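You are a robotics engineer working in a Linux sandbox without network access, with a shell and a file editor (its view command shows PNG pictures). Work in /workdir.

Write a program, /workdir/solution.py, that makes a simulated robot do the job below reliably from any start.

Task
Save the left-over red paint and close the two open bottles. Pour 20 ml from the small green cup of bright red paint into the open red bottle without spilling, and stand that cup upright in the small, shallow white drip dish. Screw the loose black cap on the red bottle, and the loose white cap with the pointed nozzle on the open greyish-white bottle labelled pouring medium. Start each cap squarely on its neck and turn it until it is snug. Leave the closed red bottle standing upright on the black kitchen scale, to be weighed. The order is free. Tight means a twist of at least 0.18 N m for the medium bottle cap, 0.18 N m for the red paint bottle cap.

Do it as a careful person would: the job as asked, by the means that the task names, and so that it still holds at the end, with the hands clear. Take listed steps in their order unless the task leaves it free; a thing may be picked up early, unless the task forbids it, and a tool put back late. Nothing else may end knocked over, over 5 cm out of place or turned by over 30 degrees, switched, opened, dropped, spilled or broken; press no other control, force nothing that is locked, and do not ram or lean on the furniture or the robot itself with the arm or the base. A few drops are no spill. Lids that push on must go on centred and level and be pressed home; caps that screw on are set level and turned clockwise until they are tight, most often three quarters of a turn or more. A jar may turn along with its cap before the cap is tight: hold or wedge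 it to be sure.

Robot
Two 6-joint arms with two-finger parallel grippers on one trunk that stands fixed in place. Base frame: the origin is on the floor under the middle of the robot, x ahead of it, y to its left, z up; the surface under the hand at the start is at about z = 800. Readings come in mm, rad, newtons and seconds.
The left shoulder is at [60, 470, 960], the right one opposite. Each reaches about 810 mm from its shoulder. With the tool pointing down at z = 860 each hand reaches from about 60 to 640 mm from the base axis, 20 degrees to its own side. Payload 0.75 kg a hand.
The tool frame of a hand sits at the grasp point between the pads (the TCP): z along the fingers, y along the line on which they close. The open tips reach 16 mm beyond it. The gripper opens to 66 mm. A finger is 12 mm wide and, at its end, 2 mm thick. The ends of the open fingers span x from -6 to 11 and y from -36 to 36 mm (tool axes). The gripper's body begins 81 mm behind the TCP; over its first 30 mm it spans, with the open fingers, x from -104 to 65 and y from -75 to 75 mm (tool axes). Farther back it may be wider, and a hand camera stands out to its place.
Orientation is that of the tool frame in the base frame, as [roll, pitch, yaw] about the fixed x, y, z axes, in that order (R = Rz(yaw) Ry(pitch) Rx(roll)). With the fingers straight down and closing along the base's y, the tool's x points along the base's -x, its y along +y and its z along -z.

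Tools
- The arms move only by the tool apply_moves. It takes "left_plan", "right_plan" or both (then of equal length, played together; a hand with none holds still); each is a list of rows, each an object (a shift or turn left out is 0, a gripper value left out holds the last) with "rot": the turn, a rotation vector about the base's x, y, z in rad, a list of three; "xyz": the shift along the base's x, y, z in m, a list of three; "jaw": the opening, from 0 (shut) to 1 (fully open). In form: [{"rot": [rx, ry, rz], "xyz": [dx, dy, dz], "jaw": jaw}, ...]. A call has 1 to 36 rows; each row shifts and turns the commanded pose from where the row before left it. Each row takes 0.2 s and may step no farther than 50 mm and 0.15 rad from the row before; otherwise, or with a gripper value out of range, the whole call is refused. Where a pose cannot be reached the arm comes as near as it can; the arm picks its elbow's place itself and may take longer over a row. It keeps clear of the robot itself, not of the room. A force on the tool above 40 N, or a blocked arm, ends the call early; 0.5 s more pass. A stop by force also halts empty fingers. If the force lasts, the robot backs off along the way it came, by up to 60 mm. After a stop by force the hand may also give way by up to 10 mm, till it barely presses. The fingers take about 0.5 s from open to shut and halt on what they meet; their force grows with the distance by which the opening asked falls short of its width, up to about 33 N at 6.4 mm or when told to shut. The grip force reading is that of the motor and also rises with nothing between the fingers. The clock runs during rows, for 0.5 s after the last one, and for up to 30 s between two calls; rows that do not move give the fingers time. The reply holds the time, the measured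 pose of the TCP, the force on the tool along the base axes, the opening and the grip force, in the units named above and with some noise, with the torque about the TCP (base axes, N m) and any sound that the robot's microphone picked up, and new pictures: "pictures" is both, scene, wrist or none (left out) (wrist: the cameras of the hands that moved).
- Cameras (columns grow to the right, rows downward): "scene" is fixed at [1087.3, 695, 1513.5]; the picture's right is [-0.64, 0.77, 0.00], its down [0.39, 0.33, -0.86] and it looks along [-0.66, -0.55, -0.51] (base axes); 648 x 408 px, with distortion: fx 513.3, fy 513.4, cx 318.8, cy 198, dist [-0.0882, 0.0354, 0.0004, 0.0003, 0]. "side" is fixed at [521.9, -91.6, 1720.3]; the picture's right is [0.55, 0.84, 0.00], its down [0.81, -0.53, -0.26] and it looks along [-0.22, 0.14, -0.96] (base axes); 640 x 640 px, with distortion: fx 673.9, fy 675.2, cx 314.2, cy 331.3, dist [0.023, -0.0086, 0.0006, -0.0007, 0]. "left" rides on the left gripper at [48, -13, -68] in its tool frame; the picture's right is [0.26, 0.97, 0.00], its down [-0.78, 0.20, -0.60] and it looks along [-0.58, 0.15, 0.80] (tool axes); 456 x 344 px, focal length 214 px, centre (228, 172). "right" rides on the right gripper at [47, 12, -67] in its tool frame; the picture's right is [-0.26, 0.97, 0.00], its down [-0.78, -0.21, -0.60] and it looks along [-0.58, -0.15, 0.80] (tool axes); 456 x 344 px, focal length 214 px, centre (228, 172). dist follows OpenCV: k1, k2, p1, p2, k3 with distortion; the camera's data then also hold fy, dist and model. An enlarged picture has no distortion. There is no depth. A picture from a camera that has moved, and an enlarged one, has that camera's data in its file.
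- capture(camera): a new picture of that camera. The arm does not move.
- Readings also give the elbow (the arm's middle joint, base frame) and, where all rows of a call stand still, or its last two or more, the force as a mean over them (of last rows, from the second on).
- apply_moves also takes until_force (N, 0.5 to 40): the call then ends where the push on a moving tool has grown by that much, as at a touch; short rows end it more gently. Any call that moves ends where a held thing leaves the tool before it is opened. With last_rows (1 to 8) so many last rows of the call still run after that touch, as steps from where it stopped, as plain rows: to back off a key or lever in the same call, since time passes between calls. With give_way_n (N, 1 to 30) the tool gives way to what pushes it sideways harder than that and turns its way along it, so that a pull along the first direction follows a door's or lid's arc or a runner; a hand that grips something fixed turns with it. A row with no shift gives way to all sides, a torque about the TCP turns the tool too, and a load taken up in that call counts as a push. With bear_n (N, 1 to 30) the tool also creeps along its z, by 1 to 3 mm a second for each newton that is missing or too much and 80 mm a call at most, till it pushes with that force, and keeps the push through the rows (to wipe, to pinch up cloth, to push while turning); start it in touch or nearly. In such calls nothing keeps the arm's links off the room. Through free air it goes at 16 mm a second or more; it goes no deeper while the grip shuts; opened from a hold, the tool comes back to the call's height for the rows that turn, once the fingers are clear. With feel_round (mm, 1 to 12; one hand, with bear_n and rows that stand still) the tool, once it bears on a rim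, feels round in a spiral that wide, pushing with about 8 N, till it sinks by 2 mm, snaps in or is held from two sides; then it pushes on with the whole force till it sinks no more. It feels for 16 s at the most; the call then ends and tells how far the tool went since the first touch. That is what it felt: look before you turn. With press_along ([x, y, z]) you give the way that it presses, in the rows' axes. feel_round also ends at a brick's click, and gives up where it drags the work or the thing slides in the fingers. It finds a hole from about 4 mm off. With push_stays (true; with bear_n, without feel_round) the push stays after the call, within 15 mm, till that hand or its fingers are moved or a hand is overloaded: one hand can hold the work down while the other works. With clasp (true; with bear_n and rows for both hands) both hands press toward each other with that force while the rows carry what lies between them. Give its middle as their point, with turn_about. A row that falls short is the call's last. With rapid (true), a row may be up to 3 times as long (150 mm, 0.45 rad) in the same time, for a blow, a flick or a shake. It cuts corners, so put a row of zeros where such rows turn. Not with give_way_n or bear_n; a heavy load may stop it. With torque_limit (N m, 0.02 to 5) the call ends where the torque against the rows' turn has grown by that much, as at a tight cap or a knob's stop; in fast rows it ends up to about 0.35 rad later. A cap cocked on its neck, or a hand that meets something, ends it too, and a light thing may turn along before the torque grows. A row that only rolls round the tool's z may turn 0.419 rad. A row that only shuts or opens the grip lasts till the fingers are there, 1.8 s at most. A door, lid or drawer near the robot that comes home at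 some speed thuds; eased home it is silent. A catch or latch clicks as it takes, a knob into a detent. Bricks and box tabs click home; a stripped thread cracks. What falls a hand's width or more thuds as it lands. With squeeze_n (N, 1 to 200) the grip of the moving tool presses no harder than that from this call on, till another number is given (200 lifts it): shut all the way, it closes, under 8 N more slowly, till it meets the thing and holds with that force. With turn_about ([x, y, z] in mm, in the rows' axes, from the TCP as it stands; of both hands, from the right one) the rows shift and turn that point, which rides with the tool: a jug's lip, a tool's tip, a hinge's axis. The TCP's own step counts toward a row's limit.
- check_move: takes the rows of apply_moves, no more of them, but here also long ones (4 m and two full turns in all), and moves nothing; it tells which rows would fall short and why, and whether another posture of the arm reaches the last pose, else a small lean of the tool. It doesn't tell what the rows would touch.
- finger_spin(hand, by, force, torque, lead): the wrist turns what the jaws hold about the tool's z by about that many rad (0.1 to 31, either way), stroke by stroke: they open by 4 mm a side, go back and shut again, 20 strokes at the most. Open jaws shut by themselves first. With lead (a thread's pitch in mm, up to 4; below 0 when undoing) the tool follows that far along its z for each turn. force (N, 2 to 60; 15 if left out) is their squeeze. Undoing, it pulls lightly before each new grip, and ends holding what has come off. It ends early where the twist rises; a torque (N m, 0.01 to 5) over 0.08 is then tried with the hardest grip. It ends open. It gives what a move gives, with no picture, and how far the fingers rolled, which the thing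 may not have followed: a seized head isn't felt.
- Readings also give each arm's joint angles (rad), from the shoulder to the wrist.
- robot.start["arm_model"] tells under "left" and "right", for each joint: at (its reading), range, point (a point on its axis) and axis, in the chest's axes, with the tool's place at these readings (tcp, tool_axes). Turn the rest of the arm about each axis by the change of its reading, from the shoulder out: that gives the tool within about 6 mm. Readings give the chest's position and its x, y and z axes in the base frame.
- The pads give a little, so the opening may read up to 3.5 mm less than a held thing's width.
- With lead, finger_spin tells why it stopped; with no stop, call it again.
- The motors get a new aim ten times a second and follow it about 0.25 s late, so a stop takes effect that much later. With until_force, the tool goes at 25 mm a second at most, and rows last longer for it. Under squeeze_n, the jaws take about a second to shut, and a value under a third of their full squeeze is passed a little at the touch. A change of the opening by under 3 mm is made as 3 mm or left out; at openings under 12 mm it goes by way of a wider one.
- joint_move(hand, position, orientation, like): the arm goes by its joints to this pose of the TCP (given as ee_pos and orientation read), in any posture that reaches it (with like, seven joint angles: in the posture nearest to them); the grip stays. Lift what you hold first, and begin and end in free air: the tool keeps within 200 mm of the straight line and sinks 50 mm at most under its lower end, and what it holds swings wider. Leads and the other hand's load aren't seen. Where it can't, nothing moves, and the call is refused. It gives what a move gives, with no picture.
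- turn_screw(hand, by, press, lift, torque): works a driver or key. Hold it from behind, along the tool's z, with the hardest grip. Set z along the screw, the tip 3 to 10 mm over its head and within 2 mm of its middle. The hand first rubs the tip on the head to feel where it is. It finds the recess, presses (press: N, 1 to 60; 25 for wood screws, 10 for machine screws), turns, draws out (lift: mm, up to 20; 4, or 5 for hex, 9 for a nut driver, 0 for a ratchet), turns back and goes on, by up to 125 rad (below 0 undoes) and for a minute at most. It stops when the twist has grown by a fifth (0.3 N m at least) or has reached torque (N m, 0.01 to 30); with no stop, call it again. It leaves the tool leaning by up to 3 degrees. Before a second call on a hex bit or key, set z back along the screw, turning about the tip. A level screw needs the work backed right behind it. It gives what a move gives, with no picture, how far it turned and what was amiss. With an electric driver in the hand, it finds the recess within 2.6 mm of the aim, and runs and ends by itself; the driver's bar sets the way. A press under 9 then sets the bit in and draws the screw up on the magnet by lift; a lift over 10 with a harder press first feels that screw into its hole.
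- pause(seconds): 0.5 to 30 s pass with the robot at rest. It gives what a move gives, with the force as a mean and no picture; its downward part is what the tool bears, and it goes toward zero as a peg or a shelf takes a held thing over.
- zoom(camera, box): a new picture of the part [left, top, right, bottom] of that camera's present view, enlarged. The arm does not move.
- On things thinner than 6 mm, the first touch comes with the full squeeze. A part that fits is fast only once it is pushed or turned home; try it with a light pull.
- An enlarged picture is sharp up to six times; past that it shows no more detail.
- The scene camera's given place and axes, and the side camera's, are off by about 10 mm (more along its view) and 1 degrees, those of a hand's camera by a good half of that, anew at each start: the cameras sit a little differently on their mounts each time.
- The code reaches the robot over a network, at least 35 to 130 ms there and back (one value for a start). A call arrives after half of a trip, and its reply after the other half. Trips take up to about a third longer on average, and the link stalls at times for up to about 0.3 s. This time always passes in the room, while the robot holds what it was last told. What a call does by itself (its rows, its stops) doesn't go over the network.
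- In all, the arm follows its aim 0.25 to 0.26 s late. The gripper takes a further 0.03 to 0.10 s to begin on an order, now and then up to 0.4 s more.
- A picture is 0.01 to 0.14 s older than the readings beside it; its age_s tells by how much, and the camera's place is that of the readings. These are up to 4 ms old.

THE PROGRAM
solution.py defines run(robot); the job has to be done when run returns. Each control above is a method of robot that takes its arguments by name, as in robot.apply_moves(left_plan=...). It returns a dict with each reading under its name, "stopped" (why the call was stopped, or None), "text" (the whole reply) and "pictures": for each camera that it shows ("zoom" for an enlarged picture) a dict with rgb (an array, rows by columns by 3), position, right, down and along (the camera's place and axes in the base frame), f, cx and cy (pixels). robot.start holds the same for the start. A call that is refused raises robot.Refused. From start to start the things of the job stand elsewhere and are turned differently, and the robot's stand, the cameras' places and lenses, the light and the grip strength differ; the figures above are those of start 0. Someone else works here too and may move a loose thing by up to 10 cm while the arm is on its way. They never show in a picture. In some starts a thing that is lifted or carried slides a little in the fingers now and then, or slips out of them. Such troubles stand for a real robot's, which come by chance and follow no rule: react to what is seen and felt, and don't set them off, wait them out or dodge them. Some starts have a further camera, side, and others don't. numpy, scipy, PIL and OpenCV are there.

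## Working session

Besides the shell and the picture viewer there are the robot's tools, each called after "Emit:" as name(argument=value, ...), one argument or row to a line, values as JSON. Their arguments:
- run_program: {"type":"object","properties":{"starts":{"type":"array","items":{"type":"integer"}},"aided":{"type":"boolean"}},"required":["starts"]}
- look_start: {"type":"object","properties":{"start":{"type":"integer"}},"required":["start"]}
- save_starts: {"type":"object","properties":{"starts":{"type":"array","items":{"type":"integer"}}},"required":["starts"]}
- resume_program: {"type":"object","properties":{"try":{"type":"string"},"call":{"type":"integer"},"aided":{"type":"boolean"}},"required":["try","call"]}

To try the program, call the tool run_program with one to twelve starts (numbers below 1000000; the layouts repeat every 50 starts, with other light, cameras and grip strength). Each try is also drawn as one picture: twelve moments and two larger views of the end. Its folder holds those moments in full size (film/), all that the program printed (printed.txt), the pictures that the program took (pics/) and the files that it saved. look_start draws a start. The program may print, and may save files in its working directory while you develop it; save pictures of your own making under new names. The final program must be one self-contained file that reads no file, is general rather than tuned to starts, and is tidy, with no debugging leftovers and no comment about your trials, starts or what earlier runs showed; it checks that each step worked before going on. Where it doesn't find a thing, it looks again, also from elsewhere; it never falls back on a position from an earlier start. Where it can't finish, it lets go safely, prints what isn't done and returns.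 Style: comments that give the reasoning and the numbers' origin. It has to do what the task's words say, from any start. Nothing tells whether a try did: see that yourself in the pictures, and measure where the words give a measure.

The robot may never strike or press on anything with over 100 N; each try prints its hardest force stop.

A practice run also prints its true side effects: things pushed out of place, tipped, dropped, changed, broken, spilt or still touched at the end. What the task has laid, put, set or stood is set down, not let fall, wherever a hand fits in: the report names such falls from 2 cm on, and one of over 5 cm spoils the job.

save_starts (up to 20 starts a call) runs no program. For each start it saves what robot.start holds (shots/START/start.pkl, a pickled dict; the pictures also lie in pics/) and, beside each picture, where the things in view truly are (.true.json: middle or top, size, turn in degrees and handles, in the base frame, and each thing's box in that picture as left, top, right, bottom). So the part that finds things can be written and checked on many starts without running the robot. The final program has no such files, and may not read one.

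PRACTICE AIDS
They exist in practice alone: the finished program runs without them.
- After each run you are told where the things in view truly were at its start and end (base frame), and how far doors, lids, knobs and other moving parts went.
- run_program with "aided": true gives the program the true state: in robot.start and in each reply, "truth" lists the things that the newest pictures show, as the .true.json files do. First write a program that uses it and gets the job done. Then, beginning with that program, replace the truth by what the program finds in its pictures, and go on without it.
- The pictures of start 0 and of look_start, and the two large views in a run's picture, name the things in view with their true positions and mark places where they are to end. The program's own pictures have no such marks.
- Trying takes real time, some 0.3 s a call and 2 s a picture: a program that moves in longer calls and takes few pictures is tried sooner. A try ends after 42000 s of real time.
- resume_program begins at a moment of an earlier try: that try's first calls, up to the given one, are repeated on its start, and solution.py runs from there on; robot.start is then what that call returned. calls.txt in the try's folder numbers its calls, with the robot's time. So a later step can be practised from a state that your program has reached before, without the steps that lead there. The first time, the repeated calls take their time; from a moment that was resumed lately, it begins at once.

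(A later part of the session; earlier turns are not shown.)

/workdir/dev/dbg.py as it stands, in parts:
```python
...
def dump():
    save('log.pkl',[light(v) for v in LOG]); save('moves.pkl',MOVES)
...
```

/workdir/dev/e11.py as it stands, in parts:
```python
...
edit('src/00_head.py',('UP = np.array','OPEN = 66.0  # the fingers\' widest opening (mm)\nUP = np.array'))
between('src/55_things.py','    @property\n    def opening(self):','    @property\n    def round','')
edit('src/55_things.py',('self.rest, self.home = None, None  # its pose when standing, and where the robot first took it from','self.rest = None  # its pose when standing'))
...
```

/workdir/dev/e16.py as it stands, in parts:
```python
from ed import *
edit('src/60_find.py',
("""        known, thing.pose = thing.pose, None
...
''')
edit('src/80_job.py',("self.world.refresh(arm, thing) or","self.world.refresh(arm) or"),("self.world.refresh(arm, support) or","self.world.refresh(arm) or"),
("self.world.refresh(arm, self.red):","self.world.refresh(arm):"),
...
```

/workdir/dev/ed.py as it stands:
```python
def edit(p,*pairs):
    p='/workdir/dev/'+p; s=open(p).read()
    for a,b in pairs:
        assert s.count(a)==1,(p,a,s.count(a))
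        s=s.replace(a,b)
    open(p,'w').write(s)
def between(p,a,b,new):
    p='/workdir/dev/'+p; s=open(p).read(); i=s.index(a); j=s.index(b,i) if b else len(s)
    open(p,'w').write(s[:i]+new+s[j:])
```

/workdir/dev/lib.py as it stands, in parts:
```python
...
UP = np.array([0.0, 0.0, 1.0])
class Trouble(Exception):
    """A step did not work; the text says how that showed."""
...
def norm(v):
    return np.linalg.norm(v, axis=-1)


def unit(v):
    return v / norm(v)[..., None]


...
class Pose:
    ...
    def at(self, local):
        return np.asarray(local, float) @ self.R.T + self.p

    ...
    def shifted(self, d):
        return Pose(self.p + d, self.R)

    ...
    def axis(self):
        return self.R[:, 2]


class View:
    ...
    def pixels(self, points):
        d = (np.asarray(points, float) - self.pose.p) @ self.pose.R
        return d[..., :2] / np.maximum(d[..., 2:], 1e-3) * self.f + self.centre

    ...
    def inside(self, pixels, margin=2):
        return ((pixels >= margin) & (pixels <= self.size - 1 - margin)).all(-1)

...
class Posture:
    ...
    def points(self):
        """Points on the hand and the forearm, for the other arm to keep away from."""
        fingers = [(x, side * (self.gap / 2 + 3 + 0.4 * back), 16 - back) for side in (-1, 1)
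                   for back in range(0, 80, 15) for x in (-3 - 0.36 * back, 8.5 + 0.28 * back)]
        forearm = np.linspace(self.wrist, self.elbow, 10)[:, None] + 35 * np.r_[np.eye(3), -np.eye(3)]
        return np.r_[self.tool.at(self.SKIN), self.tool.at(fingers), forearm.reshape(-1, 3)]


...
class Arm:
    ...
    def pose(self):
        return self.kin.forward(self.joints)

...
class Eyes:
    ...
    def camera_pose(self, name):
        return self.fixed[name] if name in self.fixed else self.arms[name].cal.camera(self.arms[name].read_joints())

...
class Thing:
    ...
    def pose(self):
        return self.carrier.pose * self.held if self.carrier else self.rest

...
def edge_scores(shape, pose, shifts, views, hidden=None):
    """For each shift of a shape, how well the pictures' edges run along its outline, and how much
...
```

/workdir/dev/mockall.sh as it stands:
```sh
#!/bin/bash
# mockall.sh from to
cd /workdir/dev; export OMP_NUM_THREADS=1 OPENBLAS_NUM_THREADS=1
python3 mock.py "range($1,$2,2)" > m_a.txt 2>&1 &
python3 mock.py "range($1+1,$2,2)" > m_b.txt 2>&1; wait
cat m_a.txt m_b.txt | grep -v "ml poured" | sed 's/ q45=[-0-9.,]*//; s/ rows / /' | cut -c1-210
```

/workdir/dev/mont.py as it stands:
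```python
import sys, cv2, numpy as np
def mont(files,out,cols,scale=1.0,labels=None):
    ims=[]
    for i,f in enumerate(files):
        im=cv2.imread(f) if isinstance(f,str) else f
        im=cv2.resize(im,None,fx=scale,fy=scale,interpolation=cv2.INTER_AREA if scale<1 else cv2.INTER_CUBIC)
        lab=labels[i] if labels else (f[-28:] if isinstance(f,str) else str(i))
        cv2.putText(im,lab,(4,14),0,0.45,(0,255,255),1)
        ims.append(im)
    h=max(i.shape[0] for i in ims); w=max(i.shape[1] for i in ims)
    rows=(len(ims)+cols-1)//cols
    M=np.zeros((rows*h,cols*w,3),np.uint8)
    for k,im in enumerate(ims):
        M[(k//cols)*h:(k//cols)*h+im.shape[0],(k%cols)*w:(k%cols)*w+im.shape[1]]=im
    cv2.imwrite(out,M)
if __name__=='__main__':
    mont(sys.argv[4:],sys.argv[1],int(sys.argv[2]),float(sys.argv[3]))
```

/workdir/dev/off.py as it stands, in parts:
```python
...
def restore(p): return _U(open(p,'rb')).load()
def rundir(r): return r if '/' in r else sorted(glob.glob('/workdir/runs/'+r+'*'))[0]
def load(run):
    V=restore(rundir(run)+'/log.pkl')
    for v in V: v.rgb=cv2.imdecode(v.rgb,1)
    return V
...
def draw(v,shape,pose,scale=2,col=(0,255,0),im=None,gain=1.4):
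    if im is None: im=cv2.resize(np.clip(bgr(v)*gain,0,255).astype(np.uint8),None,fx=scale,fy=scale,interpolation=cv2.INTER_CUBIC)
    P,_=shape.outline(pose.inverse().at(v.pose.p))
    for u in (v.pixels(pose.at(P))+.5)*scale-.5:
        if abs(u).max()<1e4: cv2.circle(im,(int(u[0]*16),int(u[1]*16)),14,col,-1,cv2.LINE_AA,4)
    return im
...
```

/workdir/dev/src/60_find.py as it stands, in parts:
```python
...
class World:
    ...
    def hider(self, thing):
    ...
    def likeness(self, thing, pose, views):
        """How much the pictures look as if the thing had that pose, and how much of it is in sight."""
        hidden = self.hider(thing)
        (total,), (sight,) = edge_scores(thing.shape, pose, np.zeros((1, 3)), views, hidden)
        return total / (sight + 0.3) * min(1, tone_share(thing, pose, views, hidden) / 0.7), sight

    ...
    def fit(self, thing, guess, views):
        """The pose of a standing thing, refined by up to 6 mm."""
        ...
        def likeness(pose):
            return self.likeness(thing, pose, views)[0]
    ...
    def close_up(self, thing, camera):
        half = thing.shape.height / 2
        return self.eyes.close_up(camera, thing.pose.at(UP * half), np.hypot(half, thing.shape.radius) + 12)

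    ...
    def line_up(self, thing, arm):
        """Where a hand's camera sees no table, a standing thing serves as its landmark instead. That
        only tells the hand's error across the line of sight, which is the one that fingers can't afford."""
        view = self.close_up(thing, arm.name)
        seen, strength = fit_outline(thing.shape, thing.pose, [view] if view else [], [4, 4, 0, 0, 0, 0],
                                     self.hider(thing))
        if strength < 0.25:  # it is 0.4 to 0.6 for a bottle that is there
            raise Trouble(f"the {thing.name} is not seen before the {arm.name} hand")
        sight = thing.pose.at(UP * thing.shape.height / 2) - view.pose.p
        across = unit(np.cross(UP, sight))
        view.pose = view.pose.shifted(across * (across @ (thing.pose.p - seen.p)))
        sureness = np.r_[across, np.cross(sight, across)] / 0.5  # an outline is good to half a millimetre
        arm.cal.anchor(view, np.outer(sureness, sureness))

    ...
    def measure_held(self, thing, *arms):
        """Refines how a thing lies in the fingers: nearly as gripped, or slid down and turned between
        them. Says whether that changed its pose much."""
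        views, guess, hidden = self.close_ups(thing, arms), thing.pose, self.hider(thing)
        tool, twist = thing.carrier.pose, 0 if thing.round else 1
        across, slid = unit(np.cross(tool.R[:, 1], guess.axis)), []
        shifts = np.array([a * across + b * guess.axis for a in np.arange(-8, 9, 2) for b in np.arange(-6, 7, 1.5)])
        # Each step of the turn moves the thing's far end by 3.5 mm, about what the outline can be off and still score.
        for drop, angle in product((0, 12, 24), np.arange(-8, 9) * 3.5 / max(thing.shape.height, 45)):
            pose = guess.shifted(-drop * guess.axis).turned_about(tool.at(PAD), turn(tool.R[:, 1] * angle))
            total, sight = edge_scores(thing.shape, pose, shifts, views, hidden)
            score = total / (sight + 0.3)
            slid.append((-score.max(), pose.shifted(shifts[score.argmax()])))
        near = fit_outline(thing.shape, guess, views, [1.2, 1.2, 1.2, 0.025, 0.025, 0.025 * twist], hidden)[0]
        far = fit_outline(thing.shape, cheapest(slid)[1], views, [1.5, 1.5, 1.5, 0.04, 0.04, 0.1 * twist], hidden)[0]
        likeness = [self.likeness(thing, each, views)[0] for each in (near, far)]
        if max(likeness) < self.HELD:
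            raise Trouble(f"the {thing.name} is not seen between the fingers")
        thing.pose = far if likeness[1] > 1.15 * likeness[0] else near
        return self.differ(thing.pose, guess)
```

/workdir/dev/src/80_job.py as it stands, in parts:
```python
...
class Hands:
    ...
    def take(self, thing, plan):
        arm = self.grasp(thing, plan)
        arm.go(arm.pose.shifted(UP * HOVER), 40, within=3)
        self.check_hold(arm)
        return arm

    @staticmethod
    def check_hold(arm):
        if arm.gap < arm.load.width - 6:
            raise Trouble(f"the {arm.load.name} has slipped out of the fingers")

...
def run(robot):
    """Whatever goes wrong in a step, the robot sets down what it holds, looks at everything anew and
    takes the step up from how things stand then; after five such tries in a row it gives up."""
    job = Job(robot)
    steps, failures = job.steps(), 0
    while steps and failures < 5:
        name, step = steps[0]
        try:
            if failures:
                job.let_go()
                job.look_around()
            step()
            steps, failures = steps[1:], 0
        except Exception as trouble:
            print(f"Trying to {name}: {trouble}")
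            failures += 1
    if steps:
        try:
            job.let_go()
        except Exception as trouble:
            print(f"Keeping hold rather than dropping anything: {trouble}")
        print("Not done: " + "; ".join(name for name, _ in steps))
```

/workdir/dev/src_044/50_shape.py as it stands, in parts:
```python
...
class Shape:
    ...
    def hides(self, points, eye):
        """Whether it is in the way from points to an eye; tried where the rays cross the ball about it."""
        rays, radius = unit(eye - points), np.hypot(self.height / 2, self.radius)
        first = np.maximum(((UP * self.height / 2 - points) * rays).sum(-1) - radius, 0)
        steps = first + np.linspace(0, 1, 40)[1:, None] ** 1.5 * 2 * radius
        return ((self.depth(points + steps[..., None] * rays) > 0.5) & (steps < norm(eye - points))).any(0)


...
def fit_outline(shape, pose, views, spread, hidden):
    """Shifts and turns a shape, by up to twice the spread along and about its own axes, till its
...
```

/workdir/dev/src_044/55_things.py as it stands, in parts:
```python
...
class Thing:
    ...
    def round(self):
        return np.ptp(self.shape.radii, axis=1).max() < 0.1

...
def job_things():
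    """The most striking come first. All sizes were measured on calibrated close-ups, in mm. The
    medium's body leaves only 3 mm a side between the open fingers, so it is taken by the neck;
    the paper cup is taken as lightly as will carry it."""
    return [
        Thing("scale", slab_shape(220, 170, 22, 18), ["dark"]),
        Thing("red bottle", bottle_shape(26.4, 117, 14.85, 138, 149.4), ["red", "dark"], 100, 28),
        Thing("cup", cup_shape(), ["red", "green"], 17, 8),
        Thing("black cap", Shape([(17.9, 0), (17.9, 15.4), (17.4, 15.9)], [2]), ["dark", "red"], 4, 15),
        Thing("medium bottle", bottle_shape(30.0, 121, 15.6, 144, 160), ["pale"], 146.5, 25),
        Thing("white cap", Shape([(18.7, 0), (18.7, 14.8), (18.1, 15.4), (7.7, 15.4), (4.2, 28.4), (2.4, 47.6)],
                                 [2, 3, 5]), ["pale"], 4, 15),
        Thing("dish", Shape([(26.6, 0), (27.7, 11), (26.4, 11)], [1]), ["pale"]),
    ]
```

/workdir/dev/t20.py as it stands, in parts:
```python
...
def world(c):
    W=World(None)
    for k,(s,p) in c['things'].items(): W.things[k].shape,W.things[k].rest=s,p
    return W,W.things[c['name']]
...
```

```bash
cd /workdir/dev; cat src/50_shape.py | sed -n '/^def fit_outline/,$p'; cat > t37.py <<'EOF'
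from off import *
import os
data=[]
for r in sorted(glob.glob('/workdir/runs/038*')+glob.glob('/workdir/runs/04[456]*')):
    if not os.path.exists(r+'/log.pkl'): continue
    V=restore(r+'/log.pkl')
    for i,v in enumerate(V):
        if v.name in('left','right') and v.box is not None and v.tag=='' and V[i-1].tag.startswith('refresh'):
            v.rgb=cv2.imdecode(v.rgb,1)
            tool=v.postures[v.name=='right'].tool
            sh,p=min([f for f in V[i-1].fits if f[0].height>100],key=lambda f:norm((f[1].p-tool.p)[:2]))
            data.append((os.path.basename(r),v,sh,p))
pickle.dump(data,open('/tmp/lu.pkl','wb')); print(len(data))
EOF
python3 t37.py; cat > t38.py <<'EOF'
from off import *
data=pickle.load(open('/tmp/lu.pkl','rb')); ims=[]; lab=[]
for r,v,sh,p in data:
    def hidden(points,view):
        out=~view.inside(view.pixels(points))
        for b in view.postures:
            if not out.all(): out[~out]=b.hides(points[~out],view.pose.p)
        return out
    sight=p.at(UP*sh.height/2)-v.pose.p; across=unit(np.cross(UP,sight)); ahead=np.cross(across,UP)
    s0,k0=fit_outline(sh,p,[v],[4,4,0,0,0,0],hidden)
    A=np.arange(-20,21,1.); B=np.arange(-8,9,2.)
    shifts=np.array([a*across+b*ahead for a in A for b in B])
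    total,seen=edge_scores(sh,p,shifts,[v],hidden); sc=(total/(seen+0.3)); best=sc.argmax()
    far=abs((shifts-shifts[best])@across)>4
    s1,k1=fit_outline(sh,p.shifted(shifts[best]),[v],[2,2,0,0,0,0],hidden)
    print(r,v.call,v.name[0],'R%.0f'%sh.radius,'old %.1f (%.2f)'%(across@(s0.p-p.p),k0),'coarse %.0f,%.0f %.2f next %.2f'%(shifts[best]@across,shifts[best]@ahead,sc[best],sc[far].max()),'new %.1f (%.2f)'%(across@(s1.p-p.p),k1),'<<<' if abs(across@(s1.p-s0.p))>1 else '')
    if abs(across@(s1.p-s0.p))>1:
        im=draw(v,sh,s0,1.5,(0,0,255)); ims.append(cv2.resize(draw(v,sh,s1,1.5,im=im),(520,392))); lab.append(r+' %d'%v.call)
mont(ims,'m1.png',3,1,lab)
EOF
python3 t38.py
```

```text
def fit_outline(shape, pose, views, spread, hidden):
    """Shifts and turns a shape, by up to twice the spread along and about its own axes, till its
    outline lies on the pictures' edges. hidden(points, view) tells what other things cover.
    Returns the pose and the mean strength of the edges under the outline."""
    guess, spread = pose, np.array(spread, float)
    free = spread > 0
    lever = np.repeat([1, max(shape.radius, shape.height / 2)], 3)
    reach = 2 * spread
    for _ in range(8):
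        grain = max((reach * lever).max() / 10, 0.2)
        offsets = np.arange(-30, 31) * grain / 2
        strengths, moves, weights = [], [], []
        for view in views:
            points, vectors = shape.outline(pose.inverse().at(view.pose.p))
            placed = pose.at(points)
            keep = ~hidden(placed, view)
            if keep.sum() < 10:
                continue
            strength, across = edge_strengths(view, placed[keep], vectors[keep] @ pose.R.T, offsets, grain)
            across = across @ pose.R
            strengths.append(strength)
            moves.append(np.c_[across, np.cross(points[keep], across)][:, free])
            weights.append(norm(np.cross(vectors[keep] @ pose.R.T, unit(placed[keep] - view.pose.p))))
        if not strengths:
            return guess, 0.0
        strengths, moves, weights = map(np.concatenate, (strengths, moves, weights))
        weights /= weights.sum()
        rows = np.arange(len(moves))
        off = (guess.inverse() * pose).minus(Pose([0, 0, 0]))[free]

        def score(x):
            at = np.clip(x @ moves.T / (grain / 2) + 30, 0, 59.999)
            low = at.astype(int)
            fits = (strengths[rows, low] * (low + 1 - at) + strengths[rows, low + 1] * (at - low)) @ weights
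            return fits - 0.003 * (((x + off) / spread[free]) ** 2).sum(-1), fits
        best, random = np.zeros(free.sum()), np.random.default_rng(0)
        for width in (1, 0.3, 0.1, 0.03):
            tries = np.r_[[best], best + width * reach[free] * random.uniform(-1, 1, (250 * free.sum(), free.sum()))]
            best = tries[score(tries)[0].argmax()]
        x = np.zeros(6)
        x[free] = best
        pose = pose * Pose(x[:3], turn(x[3:]))
        if grain <= 0.2:
            break
        reach = reach / 2.5
    return pose, score(best)[1]


41
038_start70 239 l R26 old 0.0 (0.57) coarse 1,4 0.32 next 0.18 new -0.1 (0.57) 
038_start70 319 r R26 old 0.0 (0.62) coarse 0,2 0.46 next 0.31 new -0.0 (0.61) 
038_start70 480 l R30 old 0.0 (0.43) coarse -2,-2 0.24 next 0.13 new 0.0 (0.44) 
038_start81 255 l R26 old 0.0 (0.56) coarse -0,2 0.41 next 0.22 new 0.0 (0.56) 
038_start81 410 l R30 old -0.0 (0.47) coarse 3,-0 0.26 next 0.21 new -0.0 (0.48) 
038_start82 238 l R26 old -0.0 (0.62) coarse 0,2 0.26 next 0.22 new -0.0 (0.61) 
038_start82 423 l R30 old 0.4 (0.44) coarse -1,-0 0.26 next 0.14 new 0.4 (0.44) 
038_start83 335 l R26 old 0.6 (0.52) coarse -0,4 0.32 next 0.11 new 0.0 (0.52) 
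038_start83 458 l R30 old 0.8 (0.47) coarse -1,-2 0.27 next 0.11 new 0.8 (0.46) 
038_start84 236 l R26 old 0.0 (0.50) coarse 1,2 0.29 next 0.12 new -0.1 (0.50) 
038_start84 399 l R30 old -0.1 (0.46) coarse 0,2 0.29 next 0.11 new -0.1 (0.45) 
038_start85 239 l R26 old -0.1 (0.56) coarse 0,6 0.30 next 0.12 new -0.2 (0.55) 
038_start85 386 l R30 old -0.1 (0.47) coarse 0,4 0.20 next 0.12 new -0.1 (0.47) 
044_start77 218 l R26 old -0.1 (0.50) coarse 0,4 0.27 next 0.19 new 1.9 (0.52) <<<
044_start77 345 l R30 old 0.0 (0.42) coarse 1,4 0.23 next 0.18 new -0.2 (0.42) 
045_start78 247 l R26 old -0.0 (0.49) coarse 17,6 0.30 next 0.26 new 17.0 (0.40) <<<
045_start78 393 l R30 old -0.0 (0.42) coarse -2,-6 0.28 next 0.11 new -0.8 (0.41) 
045_start86 266 l R26 old -0.1 (0.55) coarse 0,0 0.40 next 0.19 new -0.0 (0.55) 
045_start86 407 l R30 old 0.0 (0.41) coarse -1,-0 0.22 next 0.10 new -0.1 (0.40) 
045_start87 267 l R26 old 0.1 (0.48) coarse 2,4 0.30 next 0.28 new 0.4 (0.47) 
045_start87 461 l R30 old -0.1 (0.47) coarse -3,-0 0.26 next 0.12 new -0.1 (0.47) 
046_start88 347 l R26 old -0.2 (0.57) coarse 0,2 0.42 next 0.24 new -0.1 (0.58) 
046_start88 511 l R30 old -0.2 (0.28) coarse 15,2 0.26 next 0.19 new 14.9 (0.43) <<<
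046_start88 598 l R30 old -0.2 (0.26) coarse 10,4 0.20 next 0.13 new 9.7 (0.44) <<<
046_start88 776 l R30 old 0.0 (0.38) coarse 2,2 0.26 next 0.18 new -0.0 (0.38) 
046_start88 906 l R30 old 5.0 (0.41) coarse 6,4 0.27 next 0.21 new 5.9 (0.38) 
046_start89 251 l R26 old -0.0 (0.52) coarse 0,0 0.32 next 0.17 new 0.0 (0.52) 
046_start89 398 l R30 old 0.1 (0.43) coarse -2,-2 0.23 next 0.09 new 0.2 (0.43) 
046_start90 243 l R26 old -0.0 (0.54) coarse 1,6 0.23 next 0.22 new -1.9 (0.49) <<<
046_start90 398 l R30 old 0.0 (0.49) coarse 2,-6 0.26 next 0.21 new 1.4 (0.43) <<<
046_start91 307 l R26 old -0.0 (0.52) coarse 0,2 0.25 next 0.19 new 0.0 (0.52) 
046_start91 443 l R30 old -0.1 (0.48) coarse 1,-2 0.28 next 0.11 new -0.1 (0.47) 
046_start92 255 l R26 old 0.0 (0.56) coarse 2,8 0.32 next 0.19 new -1.1 (0.53) <<<
046_start92 438 l R30 old -0.1 (0.46) coarse -1,2 0.30 next 0.14 new -0.0 (0.46) 
046_start93 318 l R26 old 0.1 (0.55) coarse -1,2 0.41 next 0.26 new 0.1 (0.55) 
046_start93 476 l R30 old -0.6 (0.45) coarse -1,2 0.23 next 0.14 new 0.1 (0.47) 
046_start93 569 l R30 old 0.0 (0.47) coarse -1,-2 0.24 next 0.08 new 0.6 (0.48) 
046_start94 290 l R26 old 0.1 (0.54) coarse 0,4 0.40 next 0.20 new 0.1 (0.54) 
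046_start94 445 l R30 old 0.1 (0.46) coarse -5,4 0.20 next 0.20 new -0.4 (0.41) 
046_start95 246 l R26 old 0.0 (0.51) coarse -1,2 0.25 next 0.14 new -0.0 (0.52) 
046_start95 399 l R30 old 0.0 (0.46) coarse -1,-2 0.24 next 0.16 new -0.0 (0.46) 
```

View /workdir/dev/m1.png

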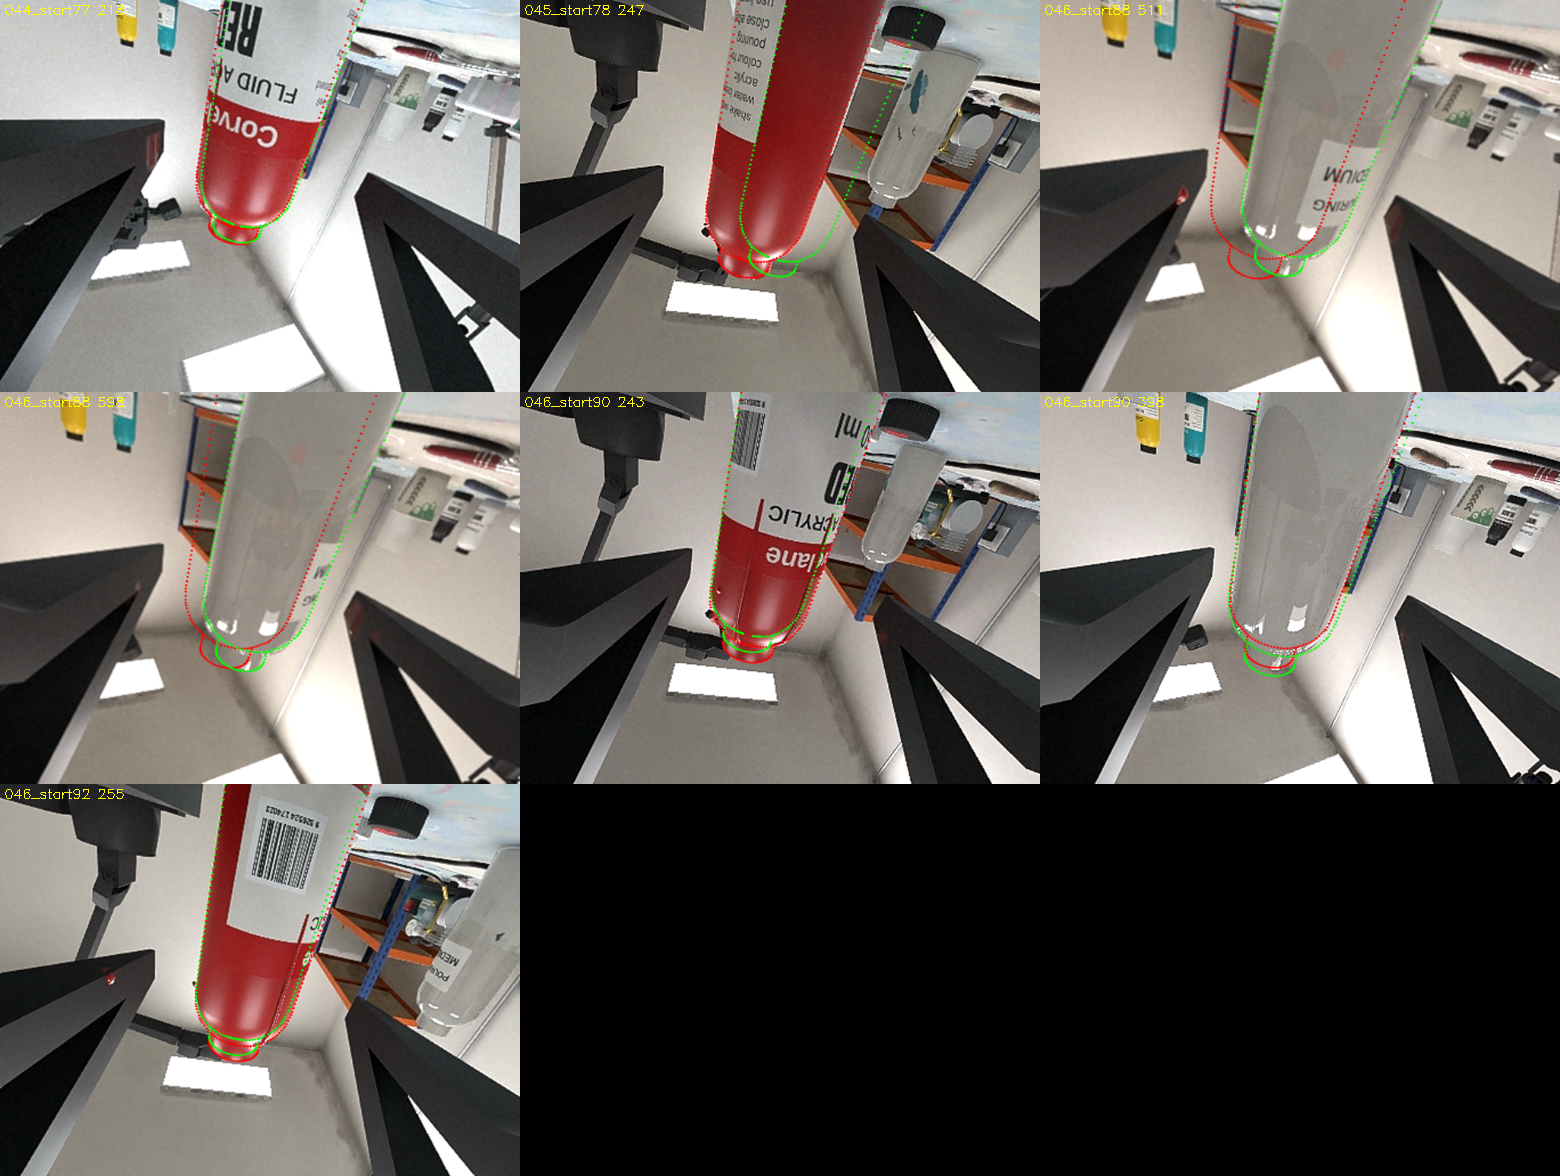

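```bash
cd /workdir/dev; cat > t38.py <<'EOF'
from off import *
data=pickle.load(open('/tmp/lu.pkl','rb')); rng=np.random.default_rng(0); t0=time.time()
for r,v,sh,p in data:
    def hidden(points,view):
        out=~view.inside(view.pixels(points))
        for b in view.postures:
            if not out.all(): out[~out]=b.hides(points[~out],view.pose.p)
        return out
    sight=p.at(UP*sh.height/2)-v.pose.p; across=unit(np.cross(UP,sight)); out=[]
    for off in (0,rng.uniform(5,14),-rng.uniform(5,14)):
        fits=[fit_outline(sh,p.shifted(across*(off+a)),[v],[3,3,0,0,0,0],hidden) for a in (0,-6,6,-12,12)]
        s,k=max(fits,key=lambda f:f[1]); wrong=max([f[1] for f in fits if abs(across@(f[0].p-s.p))>3]+[0])
        out.append('%5.1f (%.2f, %.2f)'%(across@(s.p-p.p),k,wrong))
    print(r,v.call,'R%.0f'%sh.radius,*out)
print((time.time()-t0)/len(data)/3)
EOF
python3 t38.py
```

```text
038_start70 239 R26  -0.0 (0.57, 0.38)  -0.0 (0.57, 0.38)  -0.1 (0.57, 0.29)
038_start70 319 R26   0.0 (0.61, 0.31)   0.0 (0.62, 0.28)   0.0 (0.62, 0.37)
038_start70 480 R30   0.1 (0.44, 0.29)   0.1 (0.44, 0.28)  -0.0 (0.44, 0.26)
038_start81 255 R26   0.0 (0.55, 0.33)   0.1 (0.55, 0.38)   0.1 (0.55, 0.39)
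038_start81 410 R30  -0.1 (0.48, 0.19)  -0.1 (0.47, 0.24)  -0.1 (0.47, 0.21)
038_start82 238 R26  -0.0 (0.62, 0.38)   0.0 (0.61, 0.32)  -0.0 (0.62, 0.39)
038_start82 423 R30   0.4 (0.44, 0.29)   0.4 (0.45, 0.29)   0.4 (0.45, 0.32)
038_start83 335 R26  -0.7 (0.54, 0.37)  -0.0 (0.53, 0.33)  -0.7 (0.55, 0.34)
038_start83 458 R30   0.8 (0.48, 0.30)   0.8 (0.47, 0.31)   0.8 (0.47, 0.31)
038_start84 236 R26  -0.1 (0.50, 0.29)  -0.1 (0.51, 0.34)   0.0 (0.49, 0.29)
038_start84 399 R30  -0.1 (0.46, 0.30)  -0.0 (0.46, 0.29)  -0.1 (0.46, 0.30)
038_start85 239 R26  -0.2 (0.56, 0.40)  -0.2 (0.56, 0.32)  -0.2 (0.56, 0.40)
038_start85 386 R30  -0.0 (0.48, 0.31)  -0.0 (0.48, 0.28)  -0.1 (0.47, 0.30)
044_start77 218 R26   2.0 (0.51, 0.28)   2.0 (0.52, 0.29)  -0.0 (0.51, 0.31)
044_start77 345 R30  -0.7 (0.43, 0.34)  -0.7 (0.43, 0.26)  -0.7 (0.44, 0.34)
045_start78 247 R26  -0.0 (0.49, 0.41)  -0.1 (0.50, 0.41)  -0.1 (0.50, 0.28)
045_start78 393 R30  -0.0 (0.42, 0.29)  -0.0 (0.42, 0.29)  -0.0 (0.42, 0.21)
045_start86 266 R26   0.0 (0.56, 0.37)  -0.0 (0.56, 0.31)  -0.0 (0.56, 0.33)
045_start86 407 R30  -0.0 (0.41, 0.27)   0.2 (0.41, 0.29)   0.2 (0.41, 0.23)
045_start87 267 R26   0.1 (0.48, 0.34)   0.1 (0.48, 0.36)   0.1 (0.48, 0.34)
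045_start87 461 R30  -0.0 (0.48, 0.29)  -0.0 (0.48, 0.30)   0.1 (0.47, 0.18)
046_start88 347 R26  -0.2 (0.58, 0.34)  -0.2 (0.57, 0.36)  -0.2 (0.57, 0.34)
046_start88 511 R30  14.8 (0.43, 0.27)  14.9 (0.44, 0.28)  -0.3 (0.27, 0.22)
046_start88 598 R30   9.7 (0.45, 0.27)   9.7 (0.45, 0.27)  -0.2 (0.27, 0.26)
046_start88 776 R30  -0.0 (0.38, 0.27)  -0.0 (0.38, 0.25)   0.0 (0.37, 0.28)
046_start88 906 R30   5.0 (0.41, 0.34)   5.0 (0.41, 0.24)   5.0 (0.41, 0.34)
046_start89 251 R26   0.0 (0.52, 0.33)   0.0 (0.52, 0.34)   0.0 (0.52, 0.34)
046_start89 398 R30   0.0 (0.44, 0.25)   0.1 (0.44, 0.25)   0.0 (0.44, 0.22)
046_start90 243 R26  -0.0 (0.54, 0.37)  -0.1 (0.53, 0.33)  -0.0 (0.55, 0.33)
046_start90 398 R30   0.0 (0.49, 0.30)   0.0 (0.49, 0.29)   0.0 (0.49, 0.18)
046_start91 307 R26  -0.0 (0.53, 0.38)  -0.0 (0.52, 0.37)  -0.0 (0.52, 0.39)
046_start91 443 R30  -0.1 (0.47, 0.30)  -0.1 (0.49, 0.30)  -0.0 (0.46, 0.28)
046_start92 255 R26   0.0 (0.56, 0.35)   0.3 (0.56, 0.37)  -0.0 (0.55, 0.34)
046_start92 438 R30  -0.2 (0.47, 0.32)  -0.2 (0.46, 0.32)  -0.1 (0.46, 0.20)
046_start93 318 R26   0.1 (0.55, 0.46)   0.1 (0.55, 0.33)   0.1 (0.55, 0.46)
046_start93 476 R30   0.1 (0.47, 0.34)  -0.6 (0.45, 0.34)  -0.6 (0.45, 0.24)
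046_start93 569 R30   0.1 (0.48, 0.33)   0.1 (0.46, 0.34)   0.1 (0.47, 0.29)
046_start94 290 R26   0.1 (0.54, 0.33)   0.1 (0.53, 0.34)   0.1 (0.54, 0.42)
046_start94 445 R30   0.1 (0.46, 0.33)   0.1 (0.47, 0.32)   0.1 (0.46, 0.20)
046_start95 246 R26   0.0 (0.51, 0.38)  -0.0 (0.51, 0.38)  -0.0 (0.51, 0.27)
046_start95 399 R30   0.0 (0.46, 0.29)   0.0 (0.47, 0.28)   0.0 (0.46, 0.28)
0.19001173973083496
```

```bash
cd /workdir/dev; cp -r src src_046; python3 - <<'EOF'
from ed import *
between('src/60_find.py','''        view = self.close_up(thing, arm.name)
        seen, strength''','''        view.pose = view.pose.shifted(across''','''        view = self.close_up(thing, arm.name)
        sight = thing.pose.at(UP * thing.shape.height / 2) - self.eyes.camera_pose(arm.name).p
        across = unit(np.cross(UP, sight))
        # One fit reaches 6 mm, and in this posture the calibration can be off by twice that.
        fits = [fit_outline(thing.shape, thing.pose.shifted(across * off), [view] if view else [], [3, 3, 0, 0, 0, 0],
                            self.hider(thing)) for off in range(-18, 19, 6)]
        seen, strength = max(fits, key=lambda fit: fit[1])
        if strength < 0.3:  # it is 0.4 to 0.6 for a bottle that is there
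            raise Trouble(f"the {thing.name} is not seen before the {arm.name} hand")
''')
edit('src/60_find.py',('''        for drop, angle in product((0, 12, 24), np.arange(-8, 9) * 3.5 / max(thing.shape.height, 45)):
''','''        step = 3.5 / max(thing.shape.height, 45)
        for drop, angle in product((0, 12, 24), step * np.arange(-round(0.65 / step), round(0.65 / step) + 1)):
'''))
edit('src/55_things.py',('["red", "dark"], 100, 28)','["red", "dark"], 84, 28)'),
('''The most striking come first. All sizes were measured on calibrated close-ups, in mm. The
    medium's body leaves only 3 mm a side between the open fingers, so it is taken by the neck;
    the paper cup is taken as lightly as will carry it."""''','''The most striking come first. All sizes were measured on calibrated close-ups, in mm. The red
    bottle is taken as far below its shoulder as the hand allows, where a slide can't lose it. The
    medium's body leaves only 3 mm a side between the open fingers, so it is taken by the neck;
    the paper cup is taken as lightly as will carry it."""'''))
edit('src/80_job.py',('''        self.check_hold(arm)
        return arm
''','''        self.check_hold(arm)
        self.world.measure_held(thing, arm)  # what has slid down in the fingers would be dragged
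        return arm
'''),('after five such tries','after eight such tries'),('failures < 5','failures < 8'))
EOF
./build.sh dev/dbg.py; cat > t39.py <<'EOF'
from off import *
job,k,c=restore(rundir('046_start88')+'/state_1.pkl'); W=job.world
V=load('046_start88'); vs=[v for v in V if 60<=v.call<=62]
t=job.red; arm=job.arms['left']
class A: pose=vs[0].postures[0].tool
t.carrier=A; t.pose=vs[0].fits[0][1]; W.close_ups=lambda *a: vs
t0=time.time(); print(W.measure_held(t),t.pose.p,np.degrees(np.arccos(t.pose.axis[2])),W.likeness(t,t.pose,vs),time.time()-t0)
mont([cv2.resize(draw(v,t.shape,t.pose,1),(480,400)) for v in vs],'m1.png',3,1,['']*3)
EOF
python3 t39.py
```

```text
True [451.26 210.15 831.68] 34.03089407625436 (np.float64(0.4135579551672464), np.float64(2.145697543047939)) 3.2728383541107178
```

View /workdir/dev/m1.png

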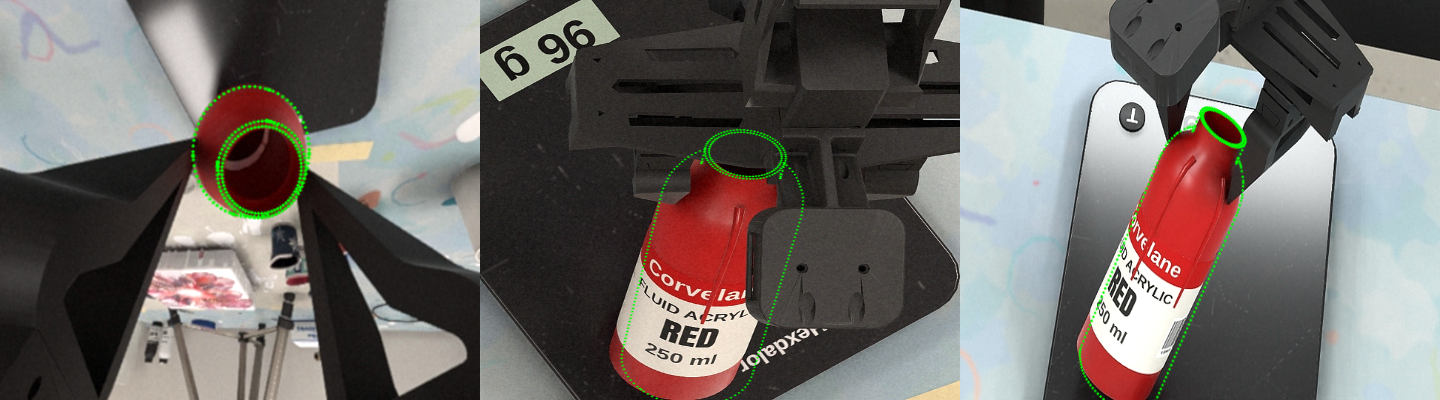

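```bash
cd /workdir/dev; ./mockall.sh 116 132; awk 'length>120{print FILENAME": "FNR}' src/*.py
```

```text
116 | | L:red0.0 SLIDE red bottle 0.07 L:cup0.3 | | L:red0.0 SLIDE red bottle 0.07 SLIDE red bottle 0.07 L:red1.5 R:bla0.0 | L:red0.0 | R:med0.0 L:med1.5 R:whi0.0 | R:med0.0 | (4.0, 'pour 20 ml into the red bot
Trying to close the medium bottle: the white cap sits askew in the fingers
118 | | L:red0.6 L:cup0.6 SLIDE cup 0.14 | | L:red0.3 SLIDE red bottle 0.06 L:red1.5 R:bla0.0 | L:red0.3 | R:med0.0 L:med1.5 R:whi0.0 SLIDE white cap -0.35 | L:med1.5 R:whi0.0 | | (5.0, 'pour 20 ml into the red
120 | | L:red0.3 SLIDE red bottle 0.06 L:cup0.3 | | L:red0.0 L:red1.5 R:bla0.0 | L:red0.0 SLIDE red bottle -0.04 SLIDE red bottle -0.05 | R:med0.3 L:med1.5 R:whi0.0 | R:med0.3 | (4.0, 'stand the cup in the dish
122 | | L:red0.0 SLIDE red bottle 0.04 L:cup0.3 SLIDE cup -0.26 SLIDE cup 0.22 | | L:red0.3 L:red1.5 R:bla0.0 | L:red0.3 | R:med0.3 L:med1.5 R:whi0.0 | R:med0.6 | (4.4, 'pour 20 ml into the red bottle', 'left')
Trying to close the red bottle: the black cap sits askew in the fingers
Trying to close the red bottle: the black cap sits askew in the fingers
124 | | L:red0.6 L:cup0.6 | | L:red0.3 L:red1.5 R:bla0.0 SLIDE black cap 0.35 | L:red1.5 R:bla0.0 SLIDE black cap 0.30 SLIDE black cap 0.36 | L:red1.5 R:bla0.0 | L:red0.3 | R:med0.0 L:med1.5 R:whi0.0 | R:med0.0
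126 | | L:red0.3 SLIDE red bottle -0.04 SLIDE red bottle 0.04 L:cup0.6 SLIDE cup 0.15 | | L:red0.3 L:red1.5 R:bla0.0 | L:red0.3 | R:med0.6 L:med1.5 R:whi0.0 | R:med0.6 | (4.0, 'pour 20 ml into the red bottle', 
Trying to close the red bottle: the black cap sits askew in the fingers
128 | | L:red0.3 L:cup0.3 SLIDE cup -0.26 | | L:red0.0 L:red1.5 R:bla0.0 SLIDE black cap 0.35 SLIDE black cap 0.29 | L:red1.5 R:bla0.0 | L:red0.0 | R:med0.0 L:med1.5 R:whi0.0 | R:med0.0 | (4.4, 'pour 20 ml into
130 | | L:red0.3 SLIDE red bottle 0.05 L:cup0.0 | SLIDE cup -0.19 | L:red0.3 SLIDE red bottle 0.05 L:red1.5 R:bla0.0 | L:red0.3 | R:med0.3 L:med1.5 R:whi0.0 | R:med0.3 | (4.0, 'pour 20 ml into the red bottle', 
117 | | L:red0.6 SLIDE red bottle -0.05 L:cup0.3 SLIDE cup 0.21 | | L:red0.3 L:red1.5 R:bla0.0 | L:red0.3 SLIDE red bottle -0.04 | R:med0.0 L:med1.5 R:whi0.0 | R:med0.0 | (4.8, 'pour 20 ml into the red bottle',
119 | | L:red0.6 L:cup0.3 SLIDE cup -0.14 SLIDE cup 0.21 | SLIDE cup -0.16 | L:red0.3 L:red1.5 R:bla0.0 | L:red0.3 | R:med0.0 L:med1.5 R:whi0.0 | R:med0.0 | (4.4, 'pour 20 ml into the red bottle', 'left') 1239 
Trying to close the red bottle: the black cap sits askew in the fingers
121 | | L:red0.3 SLIDE red bottle -0.06 L:cup0.3 SLIDE cup 0.14 | | L:red0.3 L:red1.5 R:bla0.0 SLIDE black cap -0.29 | L:red1.5 R:bla0.0 | L:red0.3 | R:med0.3 L:med1.5 R:whi0.0 | R:med0.6 | (4.0, 'pour 20 ml in
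123 | | L:red0.6 SLIDE red bottle 0.04 L:cup0.3 SLIDE cup -0.25 | SLIDE cup -0.16 R:cup0.6 | R:bla0.6 L:red0.3 L:red1.5 R:bla0.0 | L:red0.3 | R:med0.0 L:med1.5 R:whi0.0 | R:med0.0 | (4.0, 'stand the cup in the 
Trying to close the red bottle: the black cap sits askew in the fingers
Trying to close the red bottle: the black cap can't be set down there as it is held
Trying to close the red bottle: there is no room to set the black cap down
Trying to close the red bottle: there is no room to set the black cap down
Trying to close the red bottle: there is no room to set the black cap down
Trying to close the red bottle: there is no room to set the black cap down
Trying to close the red bottle: there is no room to set the black cap down
Trying to close the red bottle: there is no room to set the black cap down
Keeping hold rather than dropping anything: there is no room to set the black cap down
Not done: close the red bottle; stand the red bottle on the scale; close the medium bottle; put the medium bottle back; see that all is still in place
125 | | L:red0.3 L:cup0.0 SLIDE cup 0.24 | | L:red0.3 L:red1.5 R:bla0.0 SLIDE black cap -0.30 SLIDE black cap -0.49 (4.0, 'pour 20 ml into the red bottle', 'left') 772 51s
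127 | | L:red0.3 SLIDE red bottle 0.05 L:cup0.3 | SLIDE cup -0.14 | L:red0.3 L:red1.5 R:bla0.0 | L:red0.3 | R:med0.0 SLIDE medium bottle -0.05 L:med1.5 R:whi0.0 | R:med0.0 | (4.0, 'pour 20 ml into the red bottl
129 | | L:red0.0 SLIDE red bottle 0.07 L:cup0.3 | SLIDE cup 0.16 | L:med0.6 L:red0.0 L:red1.5 R:bla0.0 | L:red0.0 | L:med0.3 L:med1.5 R:whi0.0 | R:med0.3 SLIDE medium bottle 0.03 | (4.0, 'pour 20 ml into the re
131 | | L:red0.3 L:cup0.3 SLIDE cup -0.27 | L:cup0.3 | L:red0.3 SLIDE red bottle -0.06 L:red1.5 R:bla0.0 | L:red0.3 SLIDE red bottle -0.06 | R:med0.0 L:med1.5 R:whi0.0 | R:med0.0 | (4.0, 'stand the cup in the d
```

```bash
cd /workdir; ls; ls dev dev/src; wc -l dev/src/*.py; ls runs | tail -20
```

```text
__pycache__
dev
pics
runs
shots
solution.py
start0
dev:
__pycache__
an1.py
an2.py
base0.py
build.sh
dbg.py
digits.txt
disp.pkl
e1.py
e10.py
e11.py
e12.py
e13.py
e14.py
e15.py
e16.py
e2.py
e3.py
e4.py
e5.py
e6.py
e7.py
e8.py
e9.py
ed.py
fing.py
lag.py
layouts.py
lib.py
lib_v1.py
loc0.py
loc1.py
lv.py
m1.png
m2.png
m_a.txt
m_b.txt
m_scene.png
m_side.png
mock.py
mock_extra.py
mockall.sh
mont.py
mv.py
mv2.py
noside.py
nt.sh
off.py
pourshow.py
replay.py
show.py
src
src_029
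src_037
src_044
src_046
survey.py
t.py
t10.py
t2.py
t20.py
t21.py
t22.py
t23.py
t24.py
t25.py
t26.py
t27.py
t28.py
t29.py
t3.py
t30.py
t31.py
t32.py
t33.py
t34.py
t35.py
t36.py
t37.py
t38.py
t39.py
t4.py
t5.py
t6.py
t7.py
t8.py
t9.py
tfind.py
x.py
x0.py

dev/src:
00_head.py
10_geom.py
20_table.py
30_arm.py
40_link.py
50_shape.py
55_things.py
60_find.py
65_scale.py
70_plan.py
80_job.py
    36 dev/src/00_head.py
   119 dev/src/10_geom.py
   142 dev/src/20_table.py
   403 dev/src/30_arm.py
   138 dev/src/40_link.py
   126 dev/src/50_shape.py
    91 dev/src/55_things.py
   263 dev/src/60_find.py
    43 dev/src/65_scale.py
   361 dev/src/70_plan.py
   464 dev/src/80_job.py
  2186 total
039_start70
040_start70
041_start70
042_start70
043_start70
044_start77
044_start78
044_start86
044_start87
045_start78
045_start86
045_start87
046_start88
046_start89
046_start90
046_start91
046_start92
046_start93
046_start94
046_start95
```

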